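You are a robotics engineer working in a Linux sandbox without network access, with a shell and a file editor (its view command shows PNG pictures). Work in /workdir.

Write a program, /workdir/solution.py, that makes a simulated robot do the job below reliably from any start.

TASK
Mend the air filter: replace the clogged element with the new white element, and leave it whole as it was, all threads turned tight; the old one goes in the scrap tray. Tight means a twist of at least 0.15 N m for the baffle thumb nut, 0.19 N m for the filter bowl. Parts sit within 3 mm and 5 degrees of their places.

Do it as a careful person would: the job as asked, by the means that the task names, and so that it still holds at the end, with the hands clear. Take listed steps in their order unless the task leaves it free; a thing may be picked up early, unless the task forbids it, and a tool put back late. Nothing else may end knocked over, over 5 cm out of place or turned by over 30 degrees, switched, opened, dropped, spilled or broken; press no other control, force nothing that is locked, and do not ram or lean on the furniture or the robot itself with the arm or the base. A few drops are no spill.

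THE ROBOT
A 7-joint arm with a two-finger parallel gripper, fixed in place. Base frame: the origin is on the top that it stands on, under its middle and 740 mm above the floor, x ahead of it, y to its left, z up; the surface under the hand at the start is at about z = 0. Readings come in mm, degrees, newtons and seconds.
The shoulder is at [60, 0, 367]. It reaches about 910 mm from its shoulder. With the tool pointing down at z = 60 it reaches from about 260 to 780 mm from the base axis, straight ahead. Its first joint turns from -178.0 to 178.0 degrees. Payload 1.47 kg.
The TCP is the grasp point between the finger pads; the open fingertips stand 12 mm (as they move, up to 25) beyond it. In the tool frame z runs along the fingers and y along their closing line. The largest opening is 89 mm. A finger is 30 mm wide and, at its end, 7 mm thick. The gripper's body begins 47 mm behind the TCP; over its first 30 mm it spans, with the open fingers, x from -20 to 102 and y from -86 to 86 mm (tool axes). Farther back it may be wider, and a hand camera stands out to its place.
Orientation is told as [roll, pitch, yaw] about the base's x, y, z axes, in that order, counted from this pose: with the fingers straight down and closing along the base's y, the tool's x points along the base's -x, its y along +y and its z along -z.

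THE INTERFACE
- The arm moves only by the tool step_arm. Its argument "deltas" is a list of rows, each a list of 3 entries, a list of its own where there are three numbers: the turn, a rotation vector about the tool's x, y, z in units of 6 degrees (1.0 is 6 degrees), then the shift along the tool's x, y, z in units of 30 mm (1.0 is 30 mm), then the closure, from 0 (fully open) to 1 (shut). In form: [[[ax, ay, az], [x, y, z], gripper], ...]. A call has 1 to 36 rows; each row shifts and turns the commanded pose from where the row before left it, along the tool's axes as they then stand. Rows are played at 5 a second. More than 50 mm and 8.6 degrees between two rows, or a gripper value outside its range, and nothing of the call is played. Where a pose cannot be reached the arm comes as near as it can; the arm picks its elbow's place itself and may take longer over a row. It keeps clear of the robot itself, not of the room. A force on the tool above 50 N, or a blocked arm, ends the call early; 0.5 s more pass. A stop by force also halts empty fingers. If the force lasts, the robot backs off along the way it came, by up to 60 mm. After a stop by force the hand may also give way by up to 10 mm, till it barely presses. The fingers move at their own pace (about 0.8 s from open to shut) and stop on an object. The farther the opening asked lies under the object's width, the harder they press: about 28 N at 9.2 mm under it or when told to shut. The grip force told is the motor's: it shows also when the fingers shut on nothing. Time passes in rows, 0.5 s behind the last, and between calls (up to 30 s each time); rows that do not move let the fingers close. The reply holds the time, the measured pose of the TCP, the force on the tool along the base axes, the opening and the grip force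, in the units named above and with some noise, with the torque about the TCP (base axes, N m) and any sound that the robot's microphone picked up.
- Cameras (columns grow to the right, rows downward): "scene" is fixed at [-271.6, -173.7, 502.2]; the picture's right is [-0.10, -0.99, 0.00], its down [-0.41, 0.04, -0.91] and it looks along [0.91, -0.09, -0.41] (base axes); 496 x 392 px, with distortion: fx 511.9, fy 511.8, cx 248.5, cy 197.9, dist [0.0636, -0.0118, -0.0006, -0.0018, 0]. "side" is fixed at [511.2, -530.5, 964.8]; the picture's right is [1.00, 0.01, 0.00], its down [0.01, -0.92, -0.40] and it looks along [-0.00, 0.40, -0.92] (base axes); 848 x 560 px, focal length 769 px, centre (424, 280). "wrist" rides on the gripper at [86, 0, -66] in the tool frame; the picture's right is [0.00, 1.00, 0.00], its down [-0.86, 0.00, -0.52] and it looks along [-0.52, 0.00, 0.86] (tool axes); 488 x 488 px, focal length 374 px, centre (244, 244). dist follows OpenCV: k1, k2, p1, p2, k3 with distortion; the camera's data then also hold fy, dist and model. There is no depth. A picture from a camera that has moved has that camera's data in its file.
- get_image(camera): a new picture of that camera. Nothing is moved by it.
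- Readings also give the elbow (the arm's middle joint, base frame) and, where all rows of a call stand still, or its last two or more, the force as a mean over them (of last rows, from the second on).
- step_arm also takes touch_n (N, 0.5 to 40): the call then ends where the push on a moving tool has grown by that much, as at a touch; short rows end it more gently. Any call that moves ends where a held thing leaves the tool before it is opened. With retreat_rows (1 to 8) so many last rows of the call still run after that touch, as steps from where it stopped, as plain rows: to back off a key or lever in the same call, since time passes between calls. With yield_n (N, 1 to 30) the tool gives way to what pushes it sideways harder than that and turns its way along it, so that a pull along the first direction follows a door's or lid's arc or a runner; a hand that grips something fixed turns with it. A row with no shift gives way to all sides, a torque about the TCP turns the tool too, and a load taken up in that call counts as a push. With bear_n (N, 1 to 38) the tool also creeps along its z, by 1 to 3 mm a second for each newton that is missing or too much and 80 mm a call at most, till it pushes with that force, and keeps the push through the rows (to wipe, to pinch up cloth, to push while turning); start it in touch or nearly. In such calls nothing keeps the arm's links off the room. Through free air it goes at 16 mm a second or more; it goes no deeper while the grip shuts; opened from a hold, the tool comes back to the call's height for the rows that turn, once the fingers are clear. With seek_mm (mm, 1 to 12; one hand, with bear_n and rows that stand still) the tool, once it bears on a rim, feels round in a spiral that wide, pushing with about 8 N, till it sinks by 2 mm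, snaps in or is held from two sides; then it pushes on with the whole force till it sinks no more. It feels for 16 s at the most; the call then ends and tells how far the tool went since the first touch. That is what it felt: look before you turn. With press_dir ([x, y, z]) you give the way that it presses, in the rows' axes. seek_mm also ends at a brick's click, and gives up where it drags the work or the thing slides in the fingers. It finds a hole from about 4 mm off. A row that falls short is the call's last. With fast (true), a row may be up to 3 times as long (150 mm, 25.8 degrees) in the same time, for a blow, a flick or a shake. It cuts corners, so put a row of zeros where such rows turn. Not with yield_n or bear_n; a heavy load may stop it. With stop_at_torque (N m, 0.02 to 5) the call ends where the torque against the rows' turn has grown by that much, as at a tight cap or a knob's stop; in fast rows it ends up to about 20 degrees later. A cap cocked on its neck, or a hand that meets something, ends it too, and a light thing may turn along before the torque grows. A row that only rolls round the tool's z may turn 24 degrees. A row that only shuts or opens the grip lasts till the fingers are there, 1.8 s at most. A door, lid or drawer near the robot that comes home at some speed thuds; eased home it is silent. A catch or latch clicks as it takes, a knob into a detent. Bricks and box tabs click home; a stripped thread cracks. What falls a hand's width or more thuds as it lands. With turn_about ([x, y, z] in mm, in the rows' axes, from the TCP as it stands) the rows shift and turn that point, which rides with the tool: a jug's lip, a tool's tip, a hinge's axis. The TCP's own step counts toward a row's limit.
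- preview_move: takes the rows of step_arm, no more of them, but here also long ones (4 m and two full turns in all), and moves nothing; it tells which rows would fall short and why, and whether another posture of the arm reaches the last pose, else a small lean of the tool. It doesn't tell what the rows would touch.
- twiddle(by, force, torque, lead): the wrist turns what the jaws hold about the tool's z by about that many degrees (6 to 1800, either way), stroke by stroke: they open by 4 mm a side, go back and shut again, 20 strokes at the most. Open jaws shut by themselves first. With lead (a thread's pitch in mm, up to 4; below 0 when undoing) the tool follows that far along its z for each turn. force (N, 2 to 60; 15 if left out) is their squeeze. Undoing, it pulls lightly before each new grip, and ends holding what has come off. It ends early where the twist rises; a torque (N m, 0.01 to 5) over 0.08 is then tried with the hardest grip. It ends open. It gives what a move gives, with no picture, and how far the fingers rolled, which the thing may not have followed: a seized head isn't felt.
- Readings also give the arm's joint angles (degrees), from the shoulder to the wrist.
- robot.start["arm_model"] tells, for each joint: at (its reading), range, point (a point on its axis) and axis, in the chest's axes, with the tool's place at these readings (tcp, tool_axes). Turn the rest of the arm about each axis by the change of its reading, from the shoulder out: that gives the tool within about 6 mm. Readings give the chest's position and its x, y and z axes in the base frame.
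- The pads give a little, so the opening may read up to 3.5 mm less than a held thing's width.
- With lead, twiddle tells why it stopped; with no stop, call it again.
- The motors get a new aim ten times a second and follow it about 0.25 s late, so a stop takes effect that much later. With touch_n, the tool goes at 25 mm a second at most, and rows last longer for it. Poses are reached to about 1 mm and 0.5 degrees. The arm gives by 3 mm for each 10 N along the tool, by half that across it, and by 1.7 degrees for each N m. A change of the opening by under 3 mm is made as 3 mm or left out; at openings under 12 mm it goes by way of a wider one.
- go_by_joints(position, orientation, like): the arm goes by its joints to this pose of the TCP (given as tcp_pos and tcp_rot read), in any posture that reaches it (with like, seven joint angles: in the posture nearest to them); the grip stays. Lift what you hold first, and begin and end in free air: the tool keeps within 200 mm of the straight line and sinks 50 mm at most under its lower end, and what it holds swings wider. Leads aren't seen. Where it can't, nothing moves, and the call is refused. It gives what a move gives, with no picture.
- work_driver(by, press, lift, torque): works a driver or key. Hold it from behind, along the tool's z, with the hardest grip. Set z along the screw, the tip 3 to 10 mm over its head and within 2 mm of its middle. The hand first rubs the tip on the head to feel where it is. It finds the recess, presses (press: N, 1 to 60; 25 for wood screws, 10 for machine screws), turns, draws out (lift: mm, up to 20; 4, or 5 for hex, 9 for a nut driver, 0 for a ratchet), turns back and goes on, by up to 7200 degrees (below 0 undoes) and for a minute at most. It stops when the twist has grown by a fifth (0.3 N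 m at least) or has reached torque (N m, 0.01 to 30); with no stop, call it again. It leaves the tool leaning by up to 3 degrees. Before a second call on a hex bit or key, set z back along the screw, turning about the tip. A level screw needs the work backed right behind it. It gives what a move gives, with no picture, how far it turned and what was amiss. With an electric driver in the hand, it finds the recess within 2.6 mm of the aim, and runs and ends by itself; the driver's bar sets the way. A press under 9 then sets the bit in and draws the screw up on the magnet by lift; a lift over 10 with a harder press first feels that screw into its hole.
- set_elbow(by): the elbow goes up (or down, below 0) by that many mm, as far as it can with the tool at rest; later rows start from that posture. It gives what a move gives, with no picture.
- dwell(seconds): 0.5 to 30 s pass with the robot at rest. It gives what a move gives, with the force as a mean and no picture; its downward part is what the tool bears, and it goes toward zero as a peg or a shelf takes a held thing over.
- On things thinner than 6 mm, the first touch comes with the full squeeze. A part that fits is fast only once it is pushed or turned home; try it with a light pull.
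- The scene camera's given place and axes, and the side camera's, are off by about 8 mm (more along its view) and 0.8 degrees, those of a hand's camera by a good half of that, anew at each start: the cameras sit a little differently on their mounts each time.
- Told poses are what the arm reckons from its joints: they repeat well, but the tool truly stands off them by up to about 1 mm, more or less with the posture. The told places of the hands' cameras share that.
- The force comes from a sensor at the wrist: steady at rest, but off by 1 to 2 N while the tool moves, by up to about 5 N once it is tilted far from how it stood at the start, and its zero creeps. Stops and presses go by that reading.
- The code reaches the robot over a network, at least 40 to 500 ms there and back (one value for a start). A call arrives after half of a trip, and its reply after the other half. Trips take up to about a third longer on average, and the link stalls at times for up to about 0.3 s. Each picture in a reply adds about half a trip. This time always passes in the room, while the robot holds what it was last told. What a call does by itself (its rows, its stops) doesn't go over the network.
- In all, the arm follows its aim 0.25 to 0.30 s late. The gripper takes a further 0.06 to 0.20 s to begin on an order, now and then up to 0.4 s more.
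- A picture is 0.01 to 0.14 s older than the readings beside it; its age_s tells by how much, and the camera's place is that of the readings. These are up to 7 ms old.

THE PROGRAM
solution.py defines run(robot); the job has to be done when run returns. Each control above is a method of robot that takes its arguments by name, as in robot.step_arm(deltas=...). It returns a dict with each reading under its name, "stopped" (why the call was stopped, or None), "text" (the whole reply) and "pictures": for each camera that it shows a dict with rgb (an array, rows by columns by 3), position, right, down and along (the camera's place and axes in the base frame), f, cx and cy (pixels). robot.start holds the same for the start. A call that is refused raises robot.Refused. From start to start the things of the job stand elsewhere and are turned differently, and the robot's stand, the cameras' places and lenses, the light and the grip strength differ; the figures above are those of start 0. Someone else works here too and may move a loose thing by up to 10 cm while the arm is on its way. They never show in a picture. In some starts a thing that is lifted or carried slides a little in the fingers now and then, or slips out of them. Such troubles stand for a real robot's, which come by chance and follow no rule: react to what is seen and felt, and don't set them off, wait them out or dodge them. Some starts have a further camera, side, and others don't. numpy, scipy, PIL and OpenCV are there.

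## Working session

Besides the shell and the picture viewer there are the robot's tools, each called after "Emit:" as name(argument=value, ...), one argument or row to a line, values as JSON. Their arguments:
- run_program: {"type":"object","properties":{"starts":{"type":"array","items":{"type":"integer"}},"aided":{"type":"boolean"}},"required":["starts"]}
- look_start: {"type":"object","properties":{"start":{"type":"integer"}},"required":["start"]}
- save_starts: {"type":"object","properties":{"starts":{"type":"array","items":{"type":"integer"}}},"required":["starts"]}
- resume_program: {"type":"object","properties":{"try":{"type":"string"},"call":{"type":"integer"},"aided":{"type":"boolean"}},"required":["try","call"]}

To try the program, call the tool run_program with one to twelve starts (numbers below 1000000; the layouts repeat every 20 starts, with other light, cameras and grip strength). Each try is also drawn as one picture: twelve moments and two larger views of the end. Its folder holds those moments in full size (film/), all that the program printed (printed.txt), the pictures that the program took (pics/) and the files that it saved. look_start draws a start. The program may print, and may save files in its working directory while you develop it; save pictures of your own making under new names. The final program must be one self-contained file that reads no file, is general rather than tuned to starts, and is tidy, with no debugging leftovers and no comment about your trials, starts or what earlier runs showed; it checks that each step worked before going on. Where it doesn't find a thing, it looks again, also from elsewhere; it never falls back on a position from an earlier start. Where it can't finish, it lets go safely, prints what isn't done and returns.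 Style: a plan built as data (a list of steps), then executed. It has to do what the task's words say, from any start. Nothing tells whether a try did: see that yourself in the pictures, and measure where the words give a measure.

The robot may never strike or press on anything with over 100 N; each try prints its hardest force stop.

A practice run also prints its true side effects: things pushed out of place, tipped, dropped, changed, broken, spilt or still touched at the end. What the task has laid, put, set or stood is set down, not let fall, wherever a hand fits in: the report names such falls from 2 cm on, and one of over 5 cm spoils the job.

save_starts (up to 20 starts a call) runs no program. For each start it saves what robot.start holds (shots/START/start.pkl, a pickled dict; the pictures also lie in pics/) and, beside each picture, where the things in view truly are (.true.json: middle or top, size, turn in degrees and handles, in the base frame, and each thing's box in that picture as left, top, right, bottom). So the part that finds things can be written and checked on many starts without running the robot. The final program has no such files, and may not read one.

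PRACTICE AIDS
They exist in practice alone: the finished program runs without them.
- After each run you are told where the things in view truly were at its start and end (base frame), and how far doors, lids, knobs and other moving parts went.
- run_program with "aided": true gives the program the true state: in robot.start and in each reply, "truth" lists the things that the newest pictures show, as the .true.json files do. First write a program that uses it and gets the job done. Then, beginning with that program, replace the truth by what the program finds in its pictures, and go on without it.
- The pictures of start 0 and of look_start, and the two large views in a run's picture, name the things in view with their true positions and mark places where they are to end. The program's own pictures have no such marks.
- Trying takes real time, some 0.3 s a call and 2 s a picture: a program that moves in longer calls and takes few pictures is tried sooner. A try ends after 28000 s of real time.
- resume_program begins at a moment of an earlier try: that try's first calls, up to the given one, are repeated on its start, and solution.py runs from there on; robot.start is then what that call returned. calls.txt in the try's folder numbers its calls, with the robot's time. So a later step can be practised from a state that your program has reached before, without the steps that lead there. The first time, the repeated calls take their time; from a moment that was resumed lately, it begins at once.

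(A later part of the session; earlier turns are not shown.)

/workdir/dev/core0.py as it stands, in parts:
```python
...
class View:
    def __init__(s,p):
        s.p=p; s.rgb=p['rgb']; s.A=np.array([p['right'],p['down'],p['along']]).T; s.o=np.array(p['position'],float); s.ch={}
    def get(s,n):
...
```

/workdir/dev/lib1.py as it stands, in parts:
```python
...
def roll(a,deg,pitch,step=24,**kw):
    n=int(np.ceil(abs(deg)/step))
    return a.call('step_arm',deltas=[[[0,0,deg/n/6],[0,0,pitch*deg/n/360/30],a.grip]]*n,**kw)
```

View /workdir/pics/m.png

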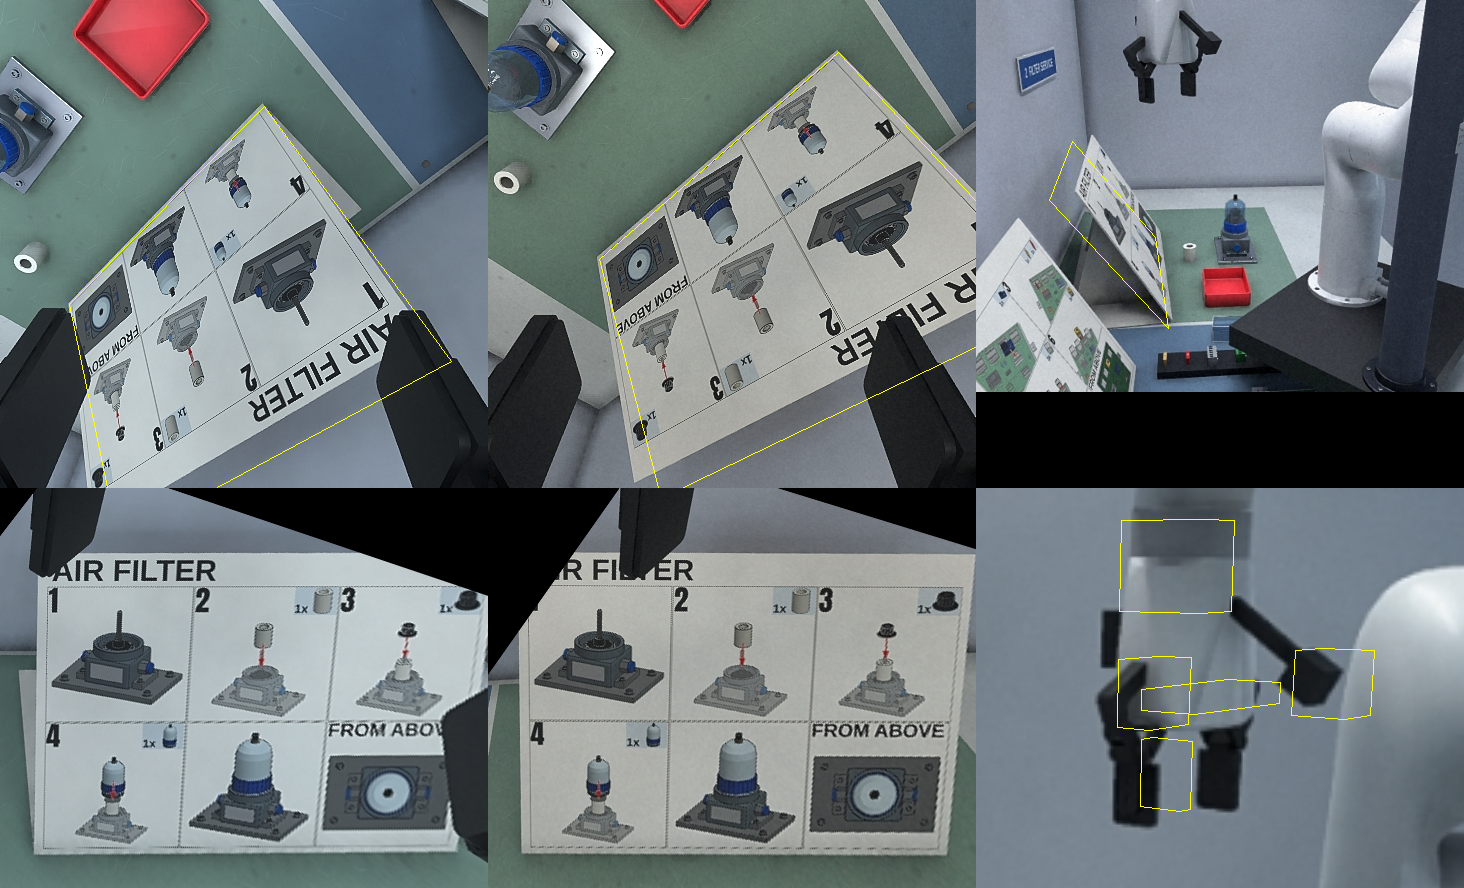

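```bash
cd /workdir
cat > dev/p1_world.py <<'EOF'
"""Replace the element of a bench-mounted air filter.

The bowl and the thumb nut are unscrewed and parked, the clogged element goes
into the scrap tray, the white one goes on the stud, and nut and bowl are
screwed back to a measured torque. Things are found by fitting their outlines
to the hand camera's pictures. Lengths are in mm, angles in degrees.
"""
from dataclasses import dataclass, field

import cv2
import numpy as np
from scipy.optimize import least_squares
from scipy.spatial import ConvexHull
from scipy.spatial.transform import Rotation


class Mishap(Exception):
    """A step did not go as it should; it may be tried again."""


# ---------------------------------------------------------------- geometry

UP = np.array([0.0, 0.0, 1.0])


def rotation(roll=0.0, pitch=0.0, yaw=0.0):
    return Rotation.from_euler("xyz", [roll, pitch, yaw], degrees=True).as_matrix()


def at_height(point, z):
    return np.array([point[0], point[1], z], float)


def apart(a, b):
    """Distance between two points as seen from above."""
    return float(np.hypot(a[0] - b[0], a[1] - b[1]))


def bearing(vector):
    return float(np.degrees(np.arctan2(vector[1], vector[0])))


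def grid(xs, ys, zs):
    """All points with these coordinates; pairs of values give a box's corners."""
    return np.stack(np.meshgrid(xs, ys, zs), -1).reshape(-1, 3).astype(float)


def lathe(*profile, sides=40):
    """Points on circles round the z axis, one circle for each (radius, z)."""
    a = np.linspace(0, 2 * np.pi, sides, endpoint=False)
    return np.vstack([np.c_[r * np.cos(a), r * np.sin(a), np.full(sides, z)] for r, z in profile])


@dataclass
class Pose:
    """A frame; calling it carries points from that frame into its parent."""
    origin: np.ndarray
    axes: np.ndarray = field(default_factory=lambda: np.eye(3))

    def __call__(self, points):
        return np.asarray(points) @ self.axes.T + self.origin

    def __matmul__(self, other):
        return Pose(self(other.origin), self.axes @ other.axes)

    def inverse(self):
        return Pose(-self.origin @ self.axes, self.axes.T)

    def moved(self, shift, turn=(0, 0, 0), pivot=(0, 0, 0)):
        """Shifted, and turned by a rotation vector about one of its own points."""
        axes = Rotation.from_rotvec(np.array(turn, float), degrees=True).as_matrix() @ self.axes
        return Pose(self(pivot) + shift - axes @ pivot, axes)

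    @property
    def tilt(self):
        return float(np.degrees(np.arccos(np.clip(self.axes[2, 2], -1, 1))))


# ---------------------------------------------------------------- the things

@dataclass(eq=False)
class Outline:
    """A convex solid that stands out from its surroundings in one tone."""
    solid: np.ndarray
    tone: str
    sign: int = 1               # 1: more of the tone inside, -1: less, 0: either
    behind: np.ndarray = None   # a solid that hides the outline
    within: np.ndarray = None   # a solid against which alone it shows
    facing: int = 0             # for a flat outline, the side (in z) from which it shows


@dataclass(eq=False)
class Part:
    """A round part; its origin is the middle of its foot and z is its axis."""
    name: str
    outlines: list
    body: np.ndarray
    height: float
    mark: float                 # height of the patch by which it is first noticed
    mark_size: float
    width: float                # where it is gripped
    grip: float                 # height of the TCP over the foot
    seat: float                 # height of the foot in the whole filter
    mouth: float                # height of the foot where it can first catch on a rim
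    rests: list                 # (tilt, height of the origin) of the ways it can lie
    pitch: float = 0.0
    thread: float = 0.0         # length of the thread
    tight: float = 0.0          # torque that the task asks for, N m


def element(name, *outlines):
    body = lathe((15, 0), (15, 36))
    bores = [Outline(lathe((7.6, z)), "light", -1, facing=side) for z, side in ((36, 1), (0, -1))]
    return Part(name, [*outlines, *bores], body, height=36, mark=26, mark_size=30, width=30,
                grip=38, seat=54, mouth=103, rests=[(0, 0), (90, 15)])


COLLAR = lathe((26.9, 14.3), (26.9, 34.8))
GLASS = lathe((25, 34.8), (25, 70), (19, 81), (7, 86))
NIPPLE = lathe((4.3, 90), (4.3, 98.6))
HEXAGON = lathe((6.5, 85), (6.5, 91))
FLANGE = lathe((18.3, 0), (18.3, 1.4), (12, 6))
KNOB = lathe((12.2, 6), (12.2, 18), (11.2, 19.2))
PLATE = grid((-70, 70), (-45, 45), (0, 8))
HEAD = grid((-34, 34), (-34, 34), (8, 58))
PORTS = grid((-48, 48), (-26, 26), (8, 38))
TRAY = grid((-55, 55), (-45, 45), (0, 30))
TRAY_WALLS = ([grid((50 * s, 55 * s), (-45, 45), (0, 30)) for s in (-1, 1)]
              + [grid((-55, 55), (40 * s, 45 * s), (0, 30)) for s in (-1, 1)])
TRAY_FLOOR = 4.0
PLATE_TOP = 8.0
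STUD_TOP = 103.0

BOWL = Part("filter bowl",
            [Outline(COLLAR, "blue", behind=GLASS), Outline(GLASS, "blue", -1, within=COLLAR),
             Outline(NIPPLE, "light", -1, behind=HEXAGON)],
            np.vstack([lathe((25, 0)), COLLAR, GLASS, NIPPLE]), height=98, mark=25, mark_size=30,
            width=50, grip=60, seat=46, mouth=58, rests=[(0, 0), (93, 29)],
            pitch=3.0, thread=6.2, tight=0.19)
NUT = Part("baffle thumb nut",
           [Outline(FLANGE, "light", -1, behind=KNOB), Outline(KNOB, "light", -1, behind=FLANGE)],
           np.vstack([FLANGE, KNOB]), height=19, mark=8, mark_size=34, width=24.5, grip=31.5,
           seat=90, mouth=103, rests=[(0, 0), (110, 17.8), (180, 19.2)],
           pitch=1.0, thread=6.3, tight=0.15)
OLD = element("clogged element", Outline(lathe((15, 0), (15, 36)), "brown"))
NEW = element("white element", Outline(lathe((15, 36)), "light", facing=1),
              Outline(lathe((15, 0), (15, 36)), "pale", 0))

FILTER_OUTLINES = [Outline(PLATE - BOWL.seat * UP, "green", -1,
                           behind=np.vstack([HEAD - BOWL.seat * UP, BOWL.body])), *BOWL.outlines]
TRAY_OUTLINES = [Outline(TRAY, "red")]

# The leaflet leans back from its foot line, the x axis; its face has dark drawings on paper.
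LEAFLET_FACE = Pose(np.zeros(3), rotation(roll=62))
LEAFLET = np.vstack([LEAFLET_FACE(grid((-210, 210), (0, 300), [0])), grid((-210, 210), [195], [0])])
LEAFLET_INK = LEAFLET_FACE(np.vstack([
    grid((-165, -135, -105), (158, 172), [0]), grid((-150, -125), [200], [0]),
    grid((-30, 0, 30), (20, 34), [0]), grid((-10, 12), [65], [0]),
    grid((92, 104, 178, 190), (32, 78), [0])]))
LEAFLET_PAPER = LEAFLET_FACE(np.vstack([
    grid((-195, -175, -85, -72), (15, 50, 90), [0]), grid((-45, 48), (75, 110), [0]),
    grid((-52, 55, 90, 192), (150, 185, 215), [0]), grid((-170, -95, -30, 110), [240], [0]),
    grid((20, 100, 190), [280], [0])]))
LEAFLET_FRONT = grid(np.linspace(-190, 190, 12), (-8, -16), [0])
EOF
cat > dev/p2_vision.py <<'EOF'


# ---------------------------------------------------------------- pictures

TONES = {
    "light": lambda r, g, b: (r + g + b) / 3,
    "pale": lambda r, g, b: (r + g + b) / 3 + r + b - 2 * g,
    "blue": lambda r, g, b: b - (r + g) / 2,
    "green": lambda r, g, b: 3 * g - 1.5 * (r + b),
    "red": lambda r, g, b: r - (g + b) / 2,
    "brown": lambda r, g, b: 400 * (np.minimum(r, g) - b) / (r + g + b + 30),
    "is mat": lambda r, g, b: (2 * g - r - b) / (r + g + b + 20) > 0.058,
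    "is blue": lambda r, g, b: (b - np.maximum(r, g)) / (b + 20) > 0.36,
    "is red": lambda r, g, b: (r - np.maximum(g, b)) / (r + 20) > 0.3,
}
MIN_CONTRAST = 10.0


class View:
    """One picture with its camera. The mount is the camera's error: a shift and a turn."""

    def __init__(self, picture, mount=np.zeros(6)):
        self.rgb = cv2.GaussianBlur(np.asarray(picture["rgb"], np.float32), (0, 0), 0.7)
        axes = np.array([picture[k] for k in ("right", "down", "along")], float).T
        self.told = Pose(np.array(picture["position"], float), axes)
        self.focal = picture["f"]
        self.centre = np.array([picture["cx"], picture["cy"]]) - 0.5
        self.clear = np.ones(self.rgb.shape[:2], np.float32)
        self.tones = {}
        self.remount(mount)

    def remount(self, mount):
        self.camera = self.told @ Pose(np.zeros(3)).moved(mount[:3], mount[3:])

    def project(self, points):
        local = (points - self.camera.origin) @ self.camera.axes
        return local[..., :2] / np.maximum(local[..., 2:], 5.0) * self.focal + self.centre

    def on_plane(self, pixels, z):
        flat = (np.atleast_2d(pixels) - self.centre) / self.focal
        rays = np.c_[flat, np.ones(len(flat))] @ self.camera.axes.T
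        eye = self.camera.origin
        return eye + rays * (z - eye[2]) / np.minimum(rays[:, 2:], -0.02)

    def scale(self, point):
        """Pixels per mm at a point."""
        return self.focal / max((point - self.camera.origin) @ self.camera.axes[:, 2], 20.0)

    def cover(self, solid, grow=0):
        """Mask of the pixels that a convex solid takes up."""
        hull = cv2.convexHull(self.project(solid).round().astype(np.int32))
        mask = cv2.fillConvexPoly(np.zeros_like(self.clear), hull, 1.0)
        return cv2.polylines(mask, [hull], True, 1.0, 2 * grow) if grow else mask

    def hide(self, solid, grow):
        self.clear *= 1 - self.cover(solid, grow)

    def tone(self, name):
        if name not in self.tones:
            self.tones[name] = TONES[name](*np.moveaxis(self.rgb, 2, 0)).astype(np.float32)
        return self.tones[name]

    def shows(self, pixels):
        return sample(self.clear, pixels) > 0.99

    def read(self, name, points):
        """A tone where these points appear; NaN where they are out of sight."""
        pixels = self.project(points)
        return np.where(self.shows(pixels), sample(self.tone(name), pixels), np.nan)

    def blobs(self, name):
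        """The pixels of each patch of a mask, the largest patch first."""
        mask = cv2.morphologyEx(self.tone(name).astype(np.uint8), cv2.MORPH_CLOSE, np.ones((3, 3)))
        _, labels, stats, _ = cv2.connectedComponentsWithStats(mask)
        order = 1 + np.argsort(-stats[1:, cv2.CC_STAT_AREA])[:8]
        return [np.argwhere(labels == i)[:, ::-1] for i in order if stats[i, cv2.CC_STAT_AREA] > 25]


def sample(image, pixels):
    where = np.ascontiguousarray(pixels, np.float32).reshape(len(pixels), -1, 2)
    return cv2.remap(image, where, None, cv2.INTER_LINEAR).reshape(pixels.shape[:-1])


def mean_seen(values, doubt=1e-6):
    """Mean over the last axis of what is not NaN; doubt pulls sparse means to zero."""
    return np.nansum(values, -1) / (np.isfinite(values).sum(-1) + doubt)


# ---------------------------------------------------------------- fitting outlines

def contour(view, outline, pose):
    """The visible points of an outline, in the thing's frame, with normals in the picture."""
    nothing = np.empty((0, 3)), np.empty((0, 2))
    eye = pose.inverse()(view.camera.origin) - outline.solid.mean(0)
    if outline.facing and outline.facing * eye[2] < 0.25 * np.linalg.norm(eye):
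        return nothing
    corners = view.project(pose(outline.solid))
    first = cv2.convexHull(corners.astype(np.float32), returnPoints=False)[:, 0]
    second = np.roll(first, -1)
    sides = corners[second] - corners[first]
    lengths = np.linalg.norm(sides, axis=1) + 1e-9
    ends = np.r_[0, np.cumsum(lengths)]
    along = np.linspace(0, ends[-1], int(np.clip(ends[-1] / 2.5, 12, 120)), endpoint=False)
    k = np.searchsorted(ends, along, "right") - 1
    share = ((along - ends[k]) / lengths[k])[:, None]
    points = outline.solid[first[k]] * (1 - share) + outline.solid[second[k]] * share
    pixels = view.project(pose(points))
    normals = np.c_[sides[k, 1], -sides[k, 0]] / lengths[k, None]
    normals *= np.sign(((pixels - corners[first].mean(0)) * normals).sum(1))[:, None]
    seen = view.shows(pixels + 2 * normals) & view.shows(pixels - 2 * normals)
    if outline.behind is not None:
        seen &= sample(view.cover(pose(outline.behind)), pixels + 1.5 * normals) < 0.5
    if outline.within is not None:
        seen &= sample(view.cover(pose(outline.within)), pixels + 2.5 * normals) > 0.5
    return points[seen], normals[seen]


def contours(views, outlines, pose):
    for view in views:
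        for outline in outlines:
            points, normals = contour(view, outline, pose)
            if len(points):
                yield view, outline, points, normals


def contrast(outline, inside, outside):
    return outline.sign * (inside - outside) if outline.sign else np.abs(inside - outside)


def trace(views, outlines, pose, reach):
    """Edges within reach (mm) of the outlines, and how many points were tried."""
    traces, tried = [], 0
    for view, outline, points, normals in contours(views, outlines, pose):
        pixels = view.project(pose(points))
        span = np.ceil(max(2.0, reach * view.scale(pose(points[0])))) + 1
        steps = np.arange(-span, span + 0.1, 0.5)
        profile = sample(view.tone(outline.tone), pixels[:, None] + steps[:, None] * normals[:, None])
        drop = contrast(outline, profile[:, :-4], profile[:, 4:])
        best = drop.argmax(1)
        inner = np.clip(best, 1, drop.shape[1] - 2)
        before, peak, after = (drop[np.arange(len(best)), inner + i] for i in (-1, 0, 1))
        offsets = steps[inner + 2] + 0.25 * (before - after) / np.minimum(before - 2 * peak + after, -1e-6)
        good = (best == inner) & (peak > MIN_CONTRAST)
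        traces.append((view, points[good], normals[good], (pixels + offsets[:, None] * normals)[good]))
        tried += len(points)
    return traces, tried


def misfit(traces, pose):
    """Distances in pixels from the outlines to their edges."""
    return np.concatenate([[]] + [((view.project(pose(points)) - edges) * normals).sum(1)
                                  for view, points, normals, edges in traces])


def fit(views, outlines, pose_of, spreads, reaches=(4, 2, 1)):
    """Fit the unknowns of pose_of, each zero give or take its spread, to the pictures.

    Returns the unknowns and the share of the outlines that then lies on edges.
    """
    values = np.zeros(len(spreads))
    for reach in reaches:
        traces, _ = trace(views, outlines, pose_of(values), reach)
        values = least_squares(lambda x: np.r_[misfit(traces, pose_of(x)), x / spreads], values,
                               loss="soft_l1", f_scale=0.4 * reach, max_nfev=12).x
    traces, tried = trace(views, outlines, pose_of(values), 1.5)
    return values, np.sum(np.abs(misfit(traces, pose_of(values))) < 1.3) / max(tried, 40)


def slide(views, outlines, pose, span, step):
    """The level shift of a pose that suits the pictures best, and its score from 0 to 1."""
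    offsets = np.arange(-span, span + 0.1, step)
    shifts = grid(offsets, offsets, [0])
    scores, count = np.zeros(len(shifts)), 0
    for view, outline, points, normals in contours(views, outlines, pose):
        points, normals = pose(points[::2]), normals[::2]
        pixels = view.project(points + shifts[:, None])
        gap = normals * max(1.5, 0.8 * step * view.scale(points[0]))
        tone = view.tone(outline.tone)
        drop = contrast(outline, sample(tone, pixels - gap), sample(tone, pixels + gap))
        scores += (np.tanh(drop / 40) * view.shows(pixels + gap) * view.shows(pixels - gap)).sum(1)
        count += len(points)
    return pose.moved(shifts[scores.argmax()]), scores.max() / max(count, 20)


# ---------------------------------------------------------------- finding things

def on_bench(point):
    return 200 < apart(point, (0, 0)) < 900


def filter_candidates(views):
    """Places where a blue collar seems to stand over the mat, the likeliest first."""
    found = []
    for view in views:
        for blob in view.blobs("is blue"):
            near = view.on_plane(blob.mean(0), BOWL.seat + BOWL.mark)[0]
            if not on_bench(near) or not 150 < len(blob) / view.scale(near) ** 2 < 2500:
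                continue
            away = at_height(near - view.camera.origin, 0)
            pose = Pose(at_height(near, BOWL.seat) + 18 * away / np.linalg.norm(away))
            pose, score = slide([view], BOWL.outlines, pose, 21, 3)
            around = lathe((95, 0), sides=24) + at_height(pose.origin, 0)
            score += mean_seen(np.concatenate([v.read("is mat", around) for v in views]), 4)
            found.append((score, pose.origin))
    places = []
    for _, place in sorted(found, key=lambda item: -item[0]):
        if all(apart(place, other) > 70 for other in places):
            places.append(place)
    return places


def find_filter(views):
    """The pose of the seated bowl, turned as the filter's plate is, or None."""
    for place in filter_candidates(views)[:3]:
        tries = [slide(views, FILTER_OUTLINES, Pose(place, rotation(yaw=yaw)), 12, 4)
                 for yaw in range(0, 180, 6)]
        rough = max(tries, key=lambda item: item[1])[0]
        pose, _, share = calibrate(views, rough, (8, 5, 3, 2))
        if share > 0.5:
            return pose
    return None


def calibrate(views, rough, reaches):
    """Fit the filter's place and the hand camera's mount together."""
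    def pose_of(x):
        for view in views:
            view.remount(x[3:])
        return rough.moved((x[0], x[1], 0), (0, 0, x[2]))

    values, share = fit(views, FILTER_OUTLINES, pose_of, [30, 30, 10, 2, 2, 2, 0.3, 0.3, 0.3], reaches)
    return pose_of(values), values[3:], share


def find_tray(views):
    for view in views:
        for blob in view.blobs("is red")[:2]:
            points = view.on_plane(blob, 20)[:, :2].astype(np.float32)
            middle, sides, yaw = cv2.minAreaRect(points)
            if min(sides) < 55 or max(sides) > 170:
                continue
            tries = [slide(views, TRAY_OUTLINES, Pose(at_height(middle, 0), rotation(yaw=yaw + turn)), 28, 4)
                     for turn in (0, 90)]
            rough = max(tries, key=lambda item: item[1])[0]

            def pose_of(x):
                return rough.moved((x[0], x[1], 0), (0, 0, x[2]))

            values, share = fit(views, TRAY_OUTLINES, pose_of, [30, 30, 30], (10, 5, 2))
            if share > 0.4:
                return pose_of(values)
    return None


def find_leaflet(views, centre):
    """The pose of the leaflet that stands facing this place, or None."""
    marks = np.vstack([LEAFLET_INK, LEAFLET_PAPER, LEAFLET_FRONT])
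    cuts = np.cumsum([len(LEAFLET_INK), len(LEAFLET_PAPER)])

    def best_of(yaws, origin, xs, ys):
        best = (-np.inf, None, None)
        for yaw in yaws:
            axes = rotation(yaw=yaw)
            origins = Pose(origin, axes)(grid(xs, ys, [0]))
            points = origins[:, None] + marks @ axes.T
            light, mat = (np.split(np.stack([v.read(name, points) for v in views], 2), cuts, 1)
                          for name in ("light", "is mat"))
            ink, paper, _ = (a.reshape(len(origins), -1) for a in light)
            level = mean_seen(paper)[:, None] + 1
            score = (mean_seen(np.clip(3 - 4 * ink / level, -1, 1) - 2 * mat[0].reshape(ink.shape), 4)
                     + mean_seen(np.clip(5 * paper / level - 3, -1, 1) - 2 * mat[1].reshape(paper.shape), 4)
                     + mean_seen(mat[2].reshape(len(origins), -1), 4)) / 3
            if score.max() > best[0]:
                best = (score.max(), origins[score.argmax()], yaw)
        return best

    _, origin, yaw = best_of(range(0, 360, 4), at_height(centre, 0),
                             np.arange(-280, 281, 14), np.arange(50, 351, 10))
    score, origin, yaw = best_of(yaw + np.arange(-4, 4.1), origin,
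                                 np.arange(-20, 21, 4), np.arange(-12, 13, 2))
    return Pose(origin, rotation(yaw=yaw)) if score > 0.6 else None


def patches(view, part, ignored):
    """Pixels where a patch of the part's tone and size stands out, the clearest first."""
    outline = part.outlines[0]
    tone = view.tone(outline.tone) * outline.sign
    usable = view.clear.copy()
    for solid in ignored:
        usable *= 1 - view.cover(solid)
    size = part.mark_size * view.scale(view.on_plane(view.centre, part.mark)[0])

    def blurred(sigma):
        return cv2.GaussianBlur(tone * usable, (0, 0), sigma) / (cv2.GaussianBlur(usable, (0, 0), sigma) + 1e-4)

    response = (blurred(0.25 * size) - blurred(0.6 * size)) * usable
    peaks = np.argwhere((response == cv2.dilate(response, np.ones((int(size),) * 2))) & (response > 3))
    return peaks[np.argsort(-response[tuple(peaks.T)])][:8, ::-1]


def resting_poses(part, rests, mark):
    """The ways in which a part can rest with its mark over a point of a surface."""
    for tilt, height in rests:
        for yaw in range(0, 360, 20) if tilt % 180 else [0]:
            axes = rotation(pitch=tilt, yaw=yaw)
            yield Pose(mark + at_height(-part.mark * axes[:, 2], height), axes)


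def settle(views, part, rough, rise=1.0, lean=0.5):
    """Fit a part near a rough pose; rise and lean say how far height and tilt may be off."""
    def pose_of(x):
        return rough.moved(x[:3], x[3:], part.mark * UP)

    spin = 15 if 20 < rough.tilt < 160 else 0.01
    values, share = fit(views, part.outlines, pose_of, [10, 10, rise, lean, lean, spin])
    return pose_of(values), share


def find_part(views, part, rests, ground, ignored):
    """The best fit of a loose part in these pictures: its pose and the share that fits."""
    marks, tries = [], []
    for view in views:
        for pixel in patches(view, part, ignored):
            mark = view.on_plane(pixel, part.mark)[0]
            if on_bench(mark) and all(apart(mark, other) > 12 for other in marks):
                marks.append(mark)
    for mark in marks:
        for pose in resting_poses(part, rests, at_height(mark, ground(mark))):
            tries.append(slide(views, part.outlines, pose, 3 * round(0.18 * part.width), 3))
    tries.sort(key=lambda item: -item[1])
    fits = [settle(views, part, pose) for pose, score in tries[:4] if score > 0.25]
    return max(fits, key=lambda item: item[1], default=(None, 0.0))
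EOF
cat > dev/t1.py <<'EOF'
import pickle,json,time
exec(open('/workdir/dev/p1_world.py').read()+open('/workdir/dev/p2_vision.py').read())
for s in range(20):
    d=pickle.load(open(f'/workdir/shots/{s}/start.pkl','rb'))
    T={t['name']:t for t in json.load(open(f'/workdir/shots/{s}/pics/000_wrist.true.json'))['things'] if 'centre' in t}
    F=T['filter bowl']['centre']; t0=time.time()
    out=[]
    for cams in (['scene'],['scene','wrist'],['scene','wrist','side']):
        out.append([round(apart(c,F)) for c in filter_candidates([View(d['pictures'][c]) for c in cams])])
    L=find_leaflet([View(d['pictures']['wrist'])],F)
    e=None
    if L is not None and 'leaflet' in T:
        e=(Pose(at_height(T['leaflet']['centre'],0),rotation(yaw=T['leaflet']['yaw'])).inverse()@L); e=(e.origin.round(),round(bearing(e.axes[:,0])))
    print(s,out,L is not None,e,round(time.time()-t0,1),d['pictures']['scene']['dist'][:2])
EOF
python3 dev/t1.py
```

```text
0 [[17], [3, 281], [3, 274]] True (array([ 12., -84.,   0.]), 1) 1.1 [ 0.0636 -0.0118]
1 [[41], [3], [3, 243]] False None 1.0 [ 0.0636 -0.0118]
2 [[7], [3, 235], [3, 244, 777]] True None 1.1 [ 0.0636 -0.0118]
3 [[13], [13], [13]] True (array([  1., -91.,   0.]), 0) 1.1 [ 0.0636 -0.0118]
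4 [[13], [6, 225], [6, 218]] False None 1.3 [ 0.0636 -0.0118]
5 [[25], [10], [10, 853]] False None 1.4 [ 0.0636 -0.0118]
6 [[8], [8], [6, 267]] False None 1.3 [ 0.0636 -0.0118]
7 [[21], [21, 238], [11, 251, 801]] True (array([ -9., -94.,   0.]), 0) 1.2 [ 0.0636 -0.0118]
8 [[15], [15], [15, 148]] True (array([-12., -92.,   0.]), -1) 1.0 [ 0.0636 -0.0118]
9 [[20], [20], [20]] False None 1.0 [ 0.0636 -0.0118]
10 [[13], [13, 220], [13, 222]] True (array([  4., -90.,   0.]), 0) 1.0 [ 0.0636 -0.0118]
11 [[24], [24], [24, 241]] False None 1.0 [ 0.0636 -0.0118]
12 [[5], [5, 240], [6, 240, 744]] True (array([ 18., -87.,   0.]), 1) 1.0 [ 0.0636 -0.0118]
13 [[29], [29, 244], [29, 237]] True (array([  1., -90.,   0.]), -1) 1.0 [ 0.0636 -0.0118]
14 [[28], [4], [4]] True None 1.0 [ 0.0636 -0.0118]
15 [[7], [7], [7]] True None 0.9 [ 0.0636 -0.0118]
16 [[14], [7, 231], [7, 231]] True (array([ 17., -82.,   0.]), 1) 1.0 [ 0.0636 -0.0118]
17 [[22], [7, 217], [7, 234, 785]] False None 1.0 [ 0.0636 -0.0118]
18 [[14], [4], [4, 259]] True (array([  1., -96.,   0.]), -1) 1.0 [ 0.0636 -0.0118]
19 [[4], [5, 202], [4, 200]] True (array([ -4., -88.,   0.]), 0) 1.1 [ 0.0636 -0.0118]
```

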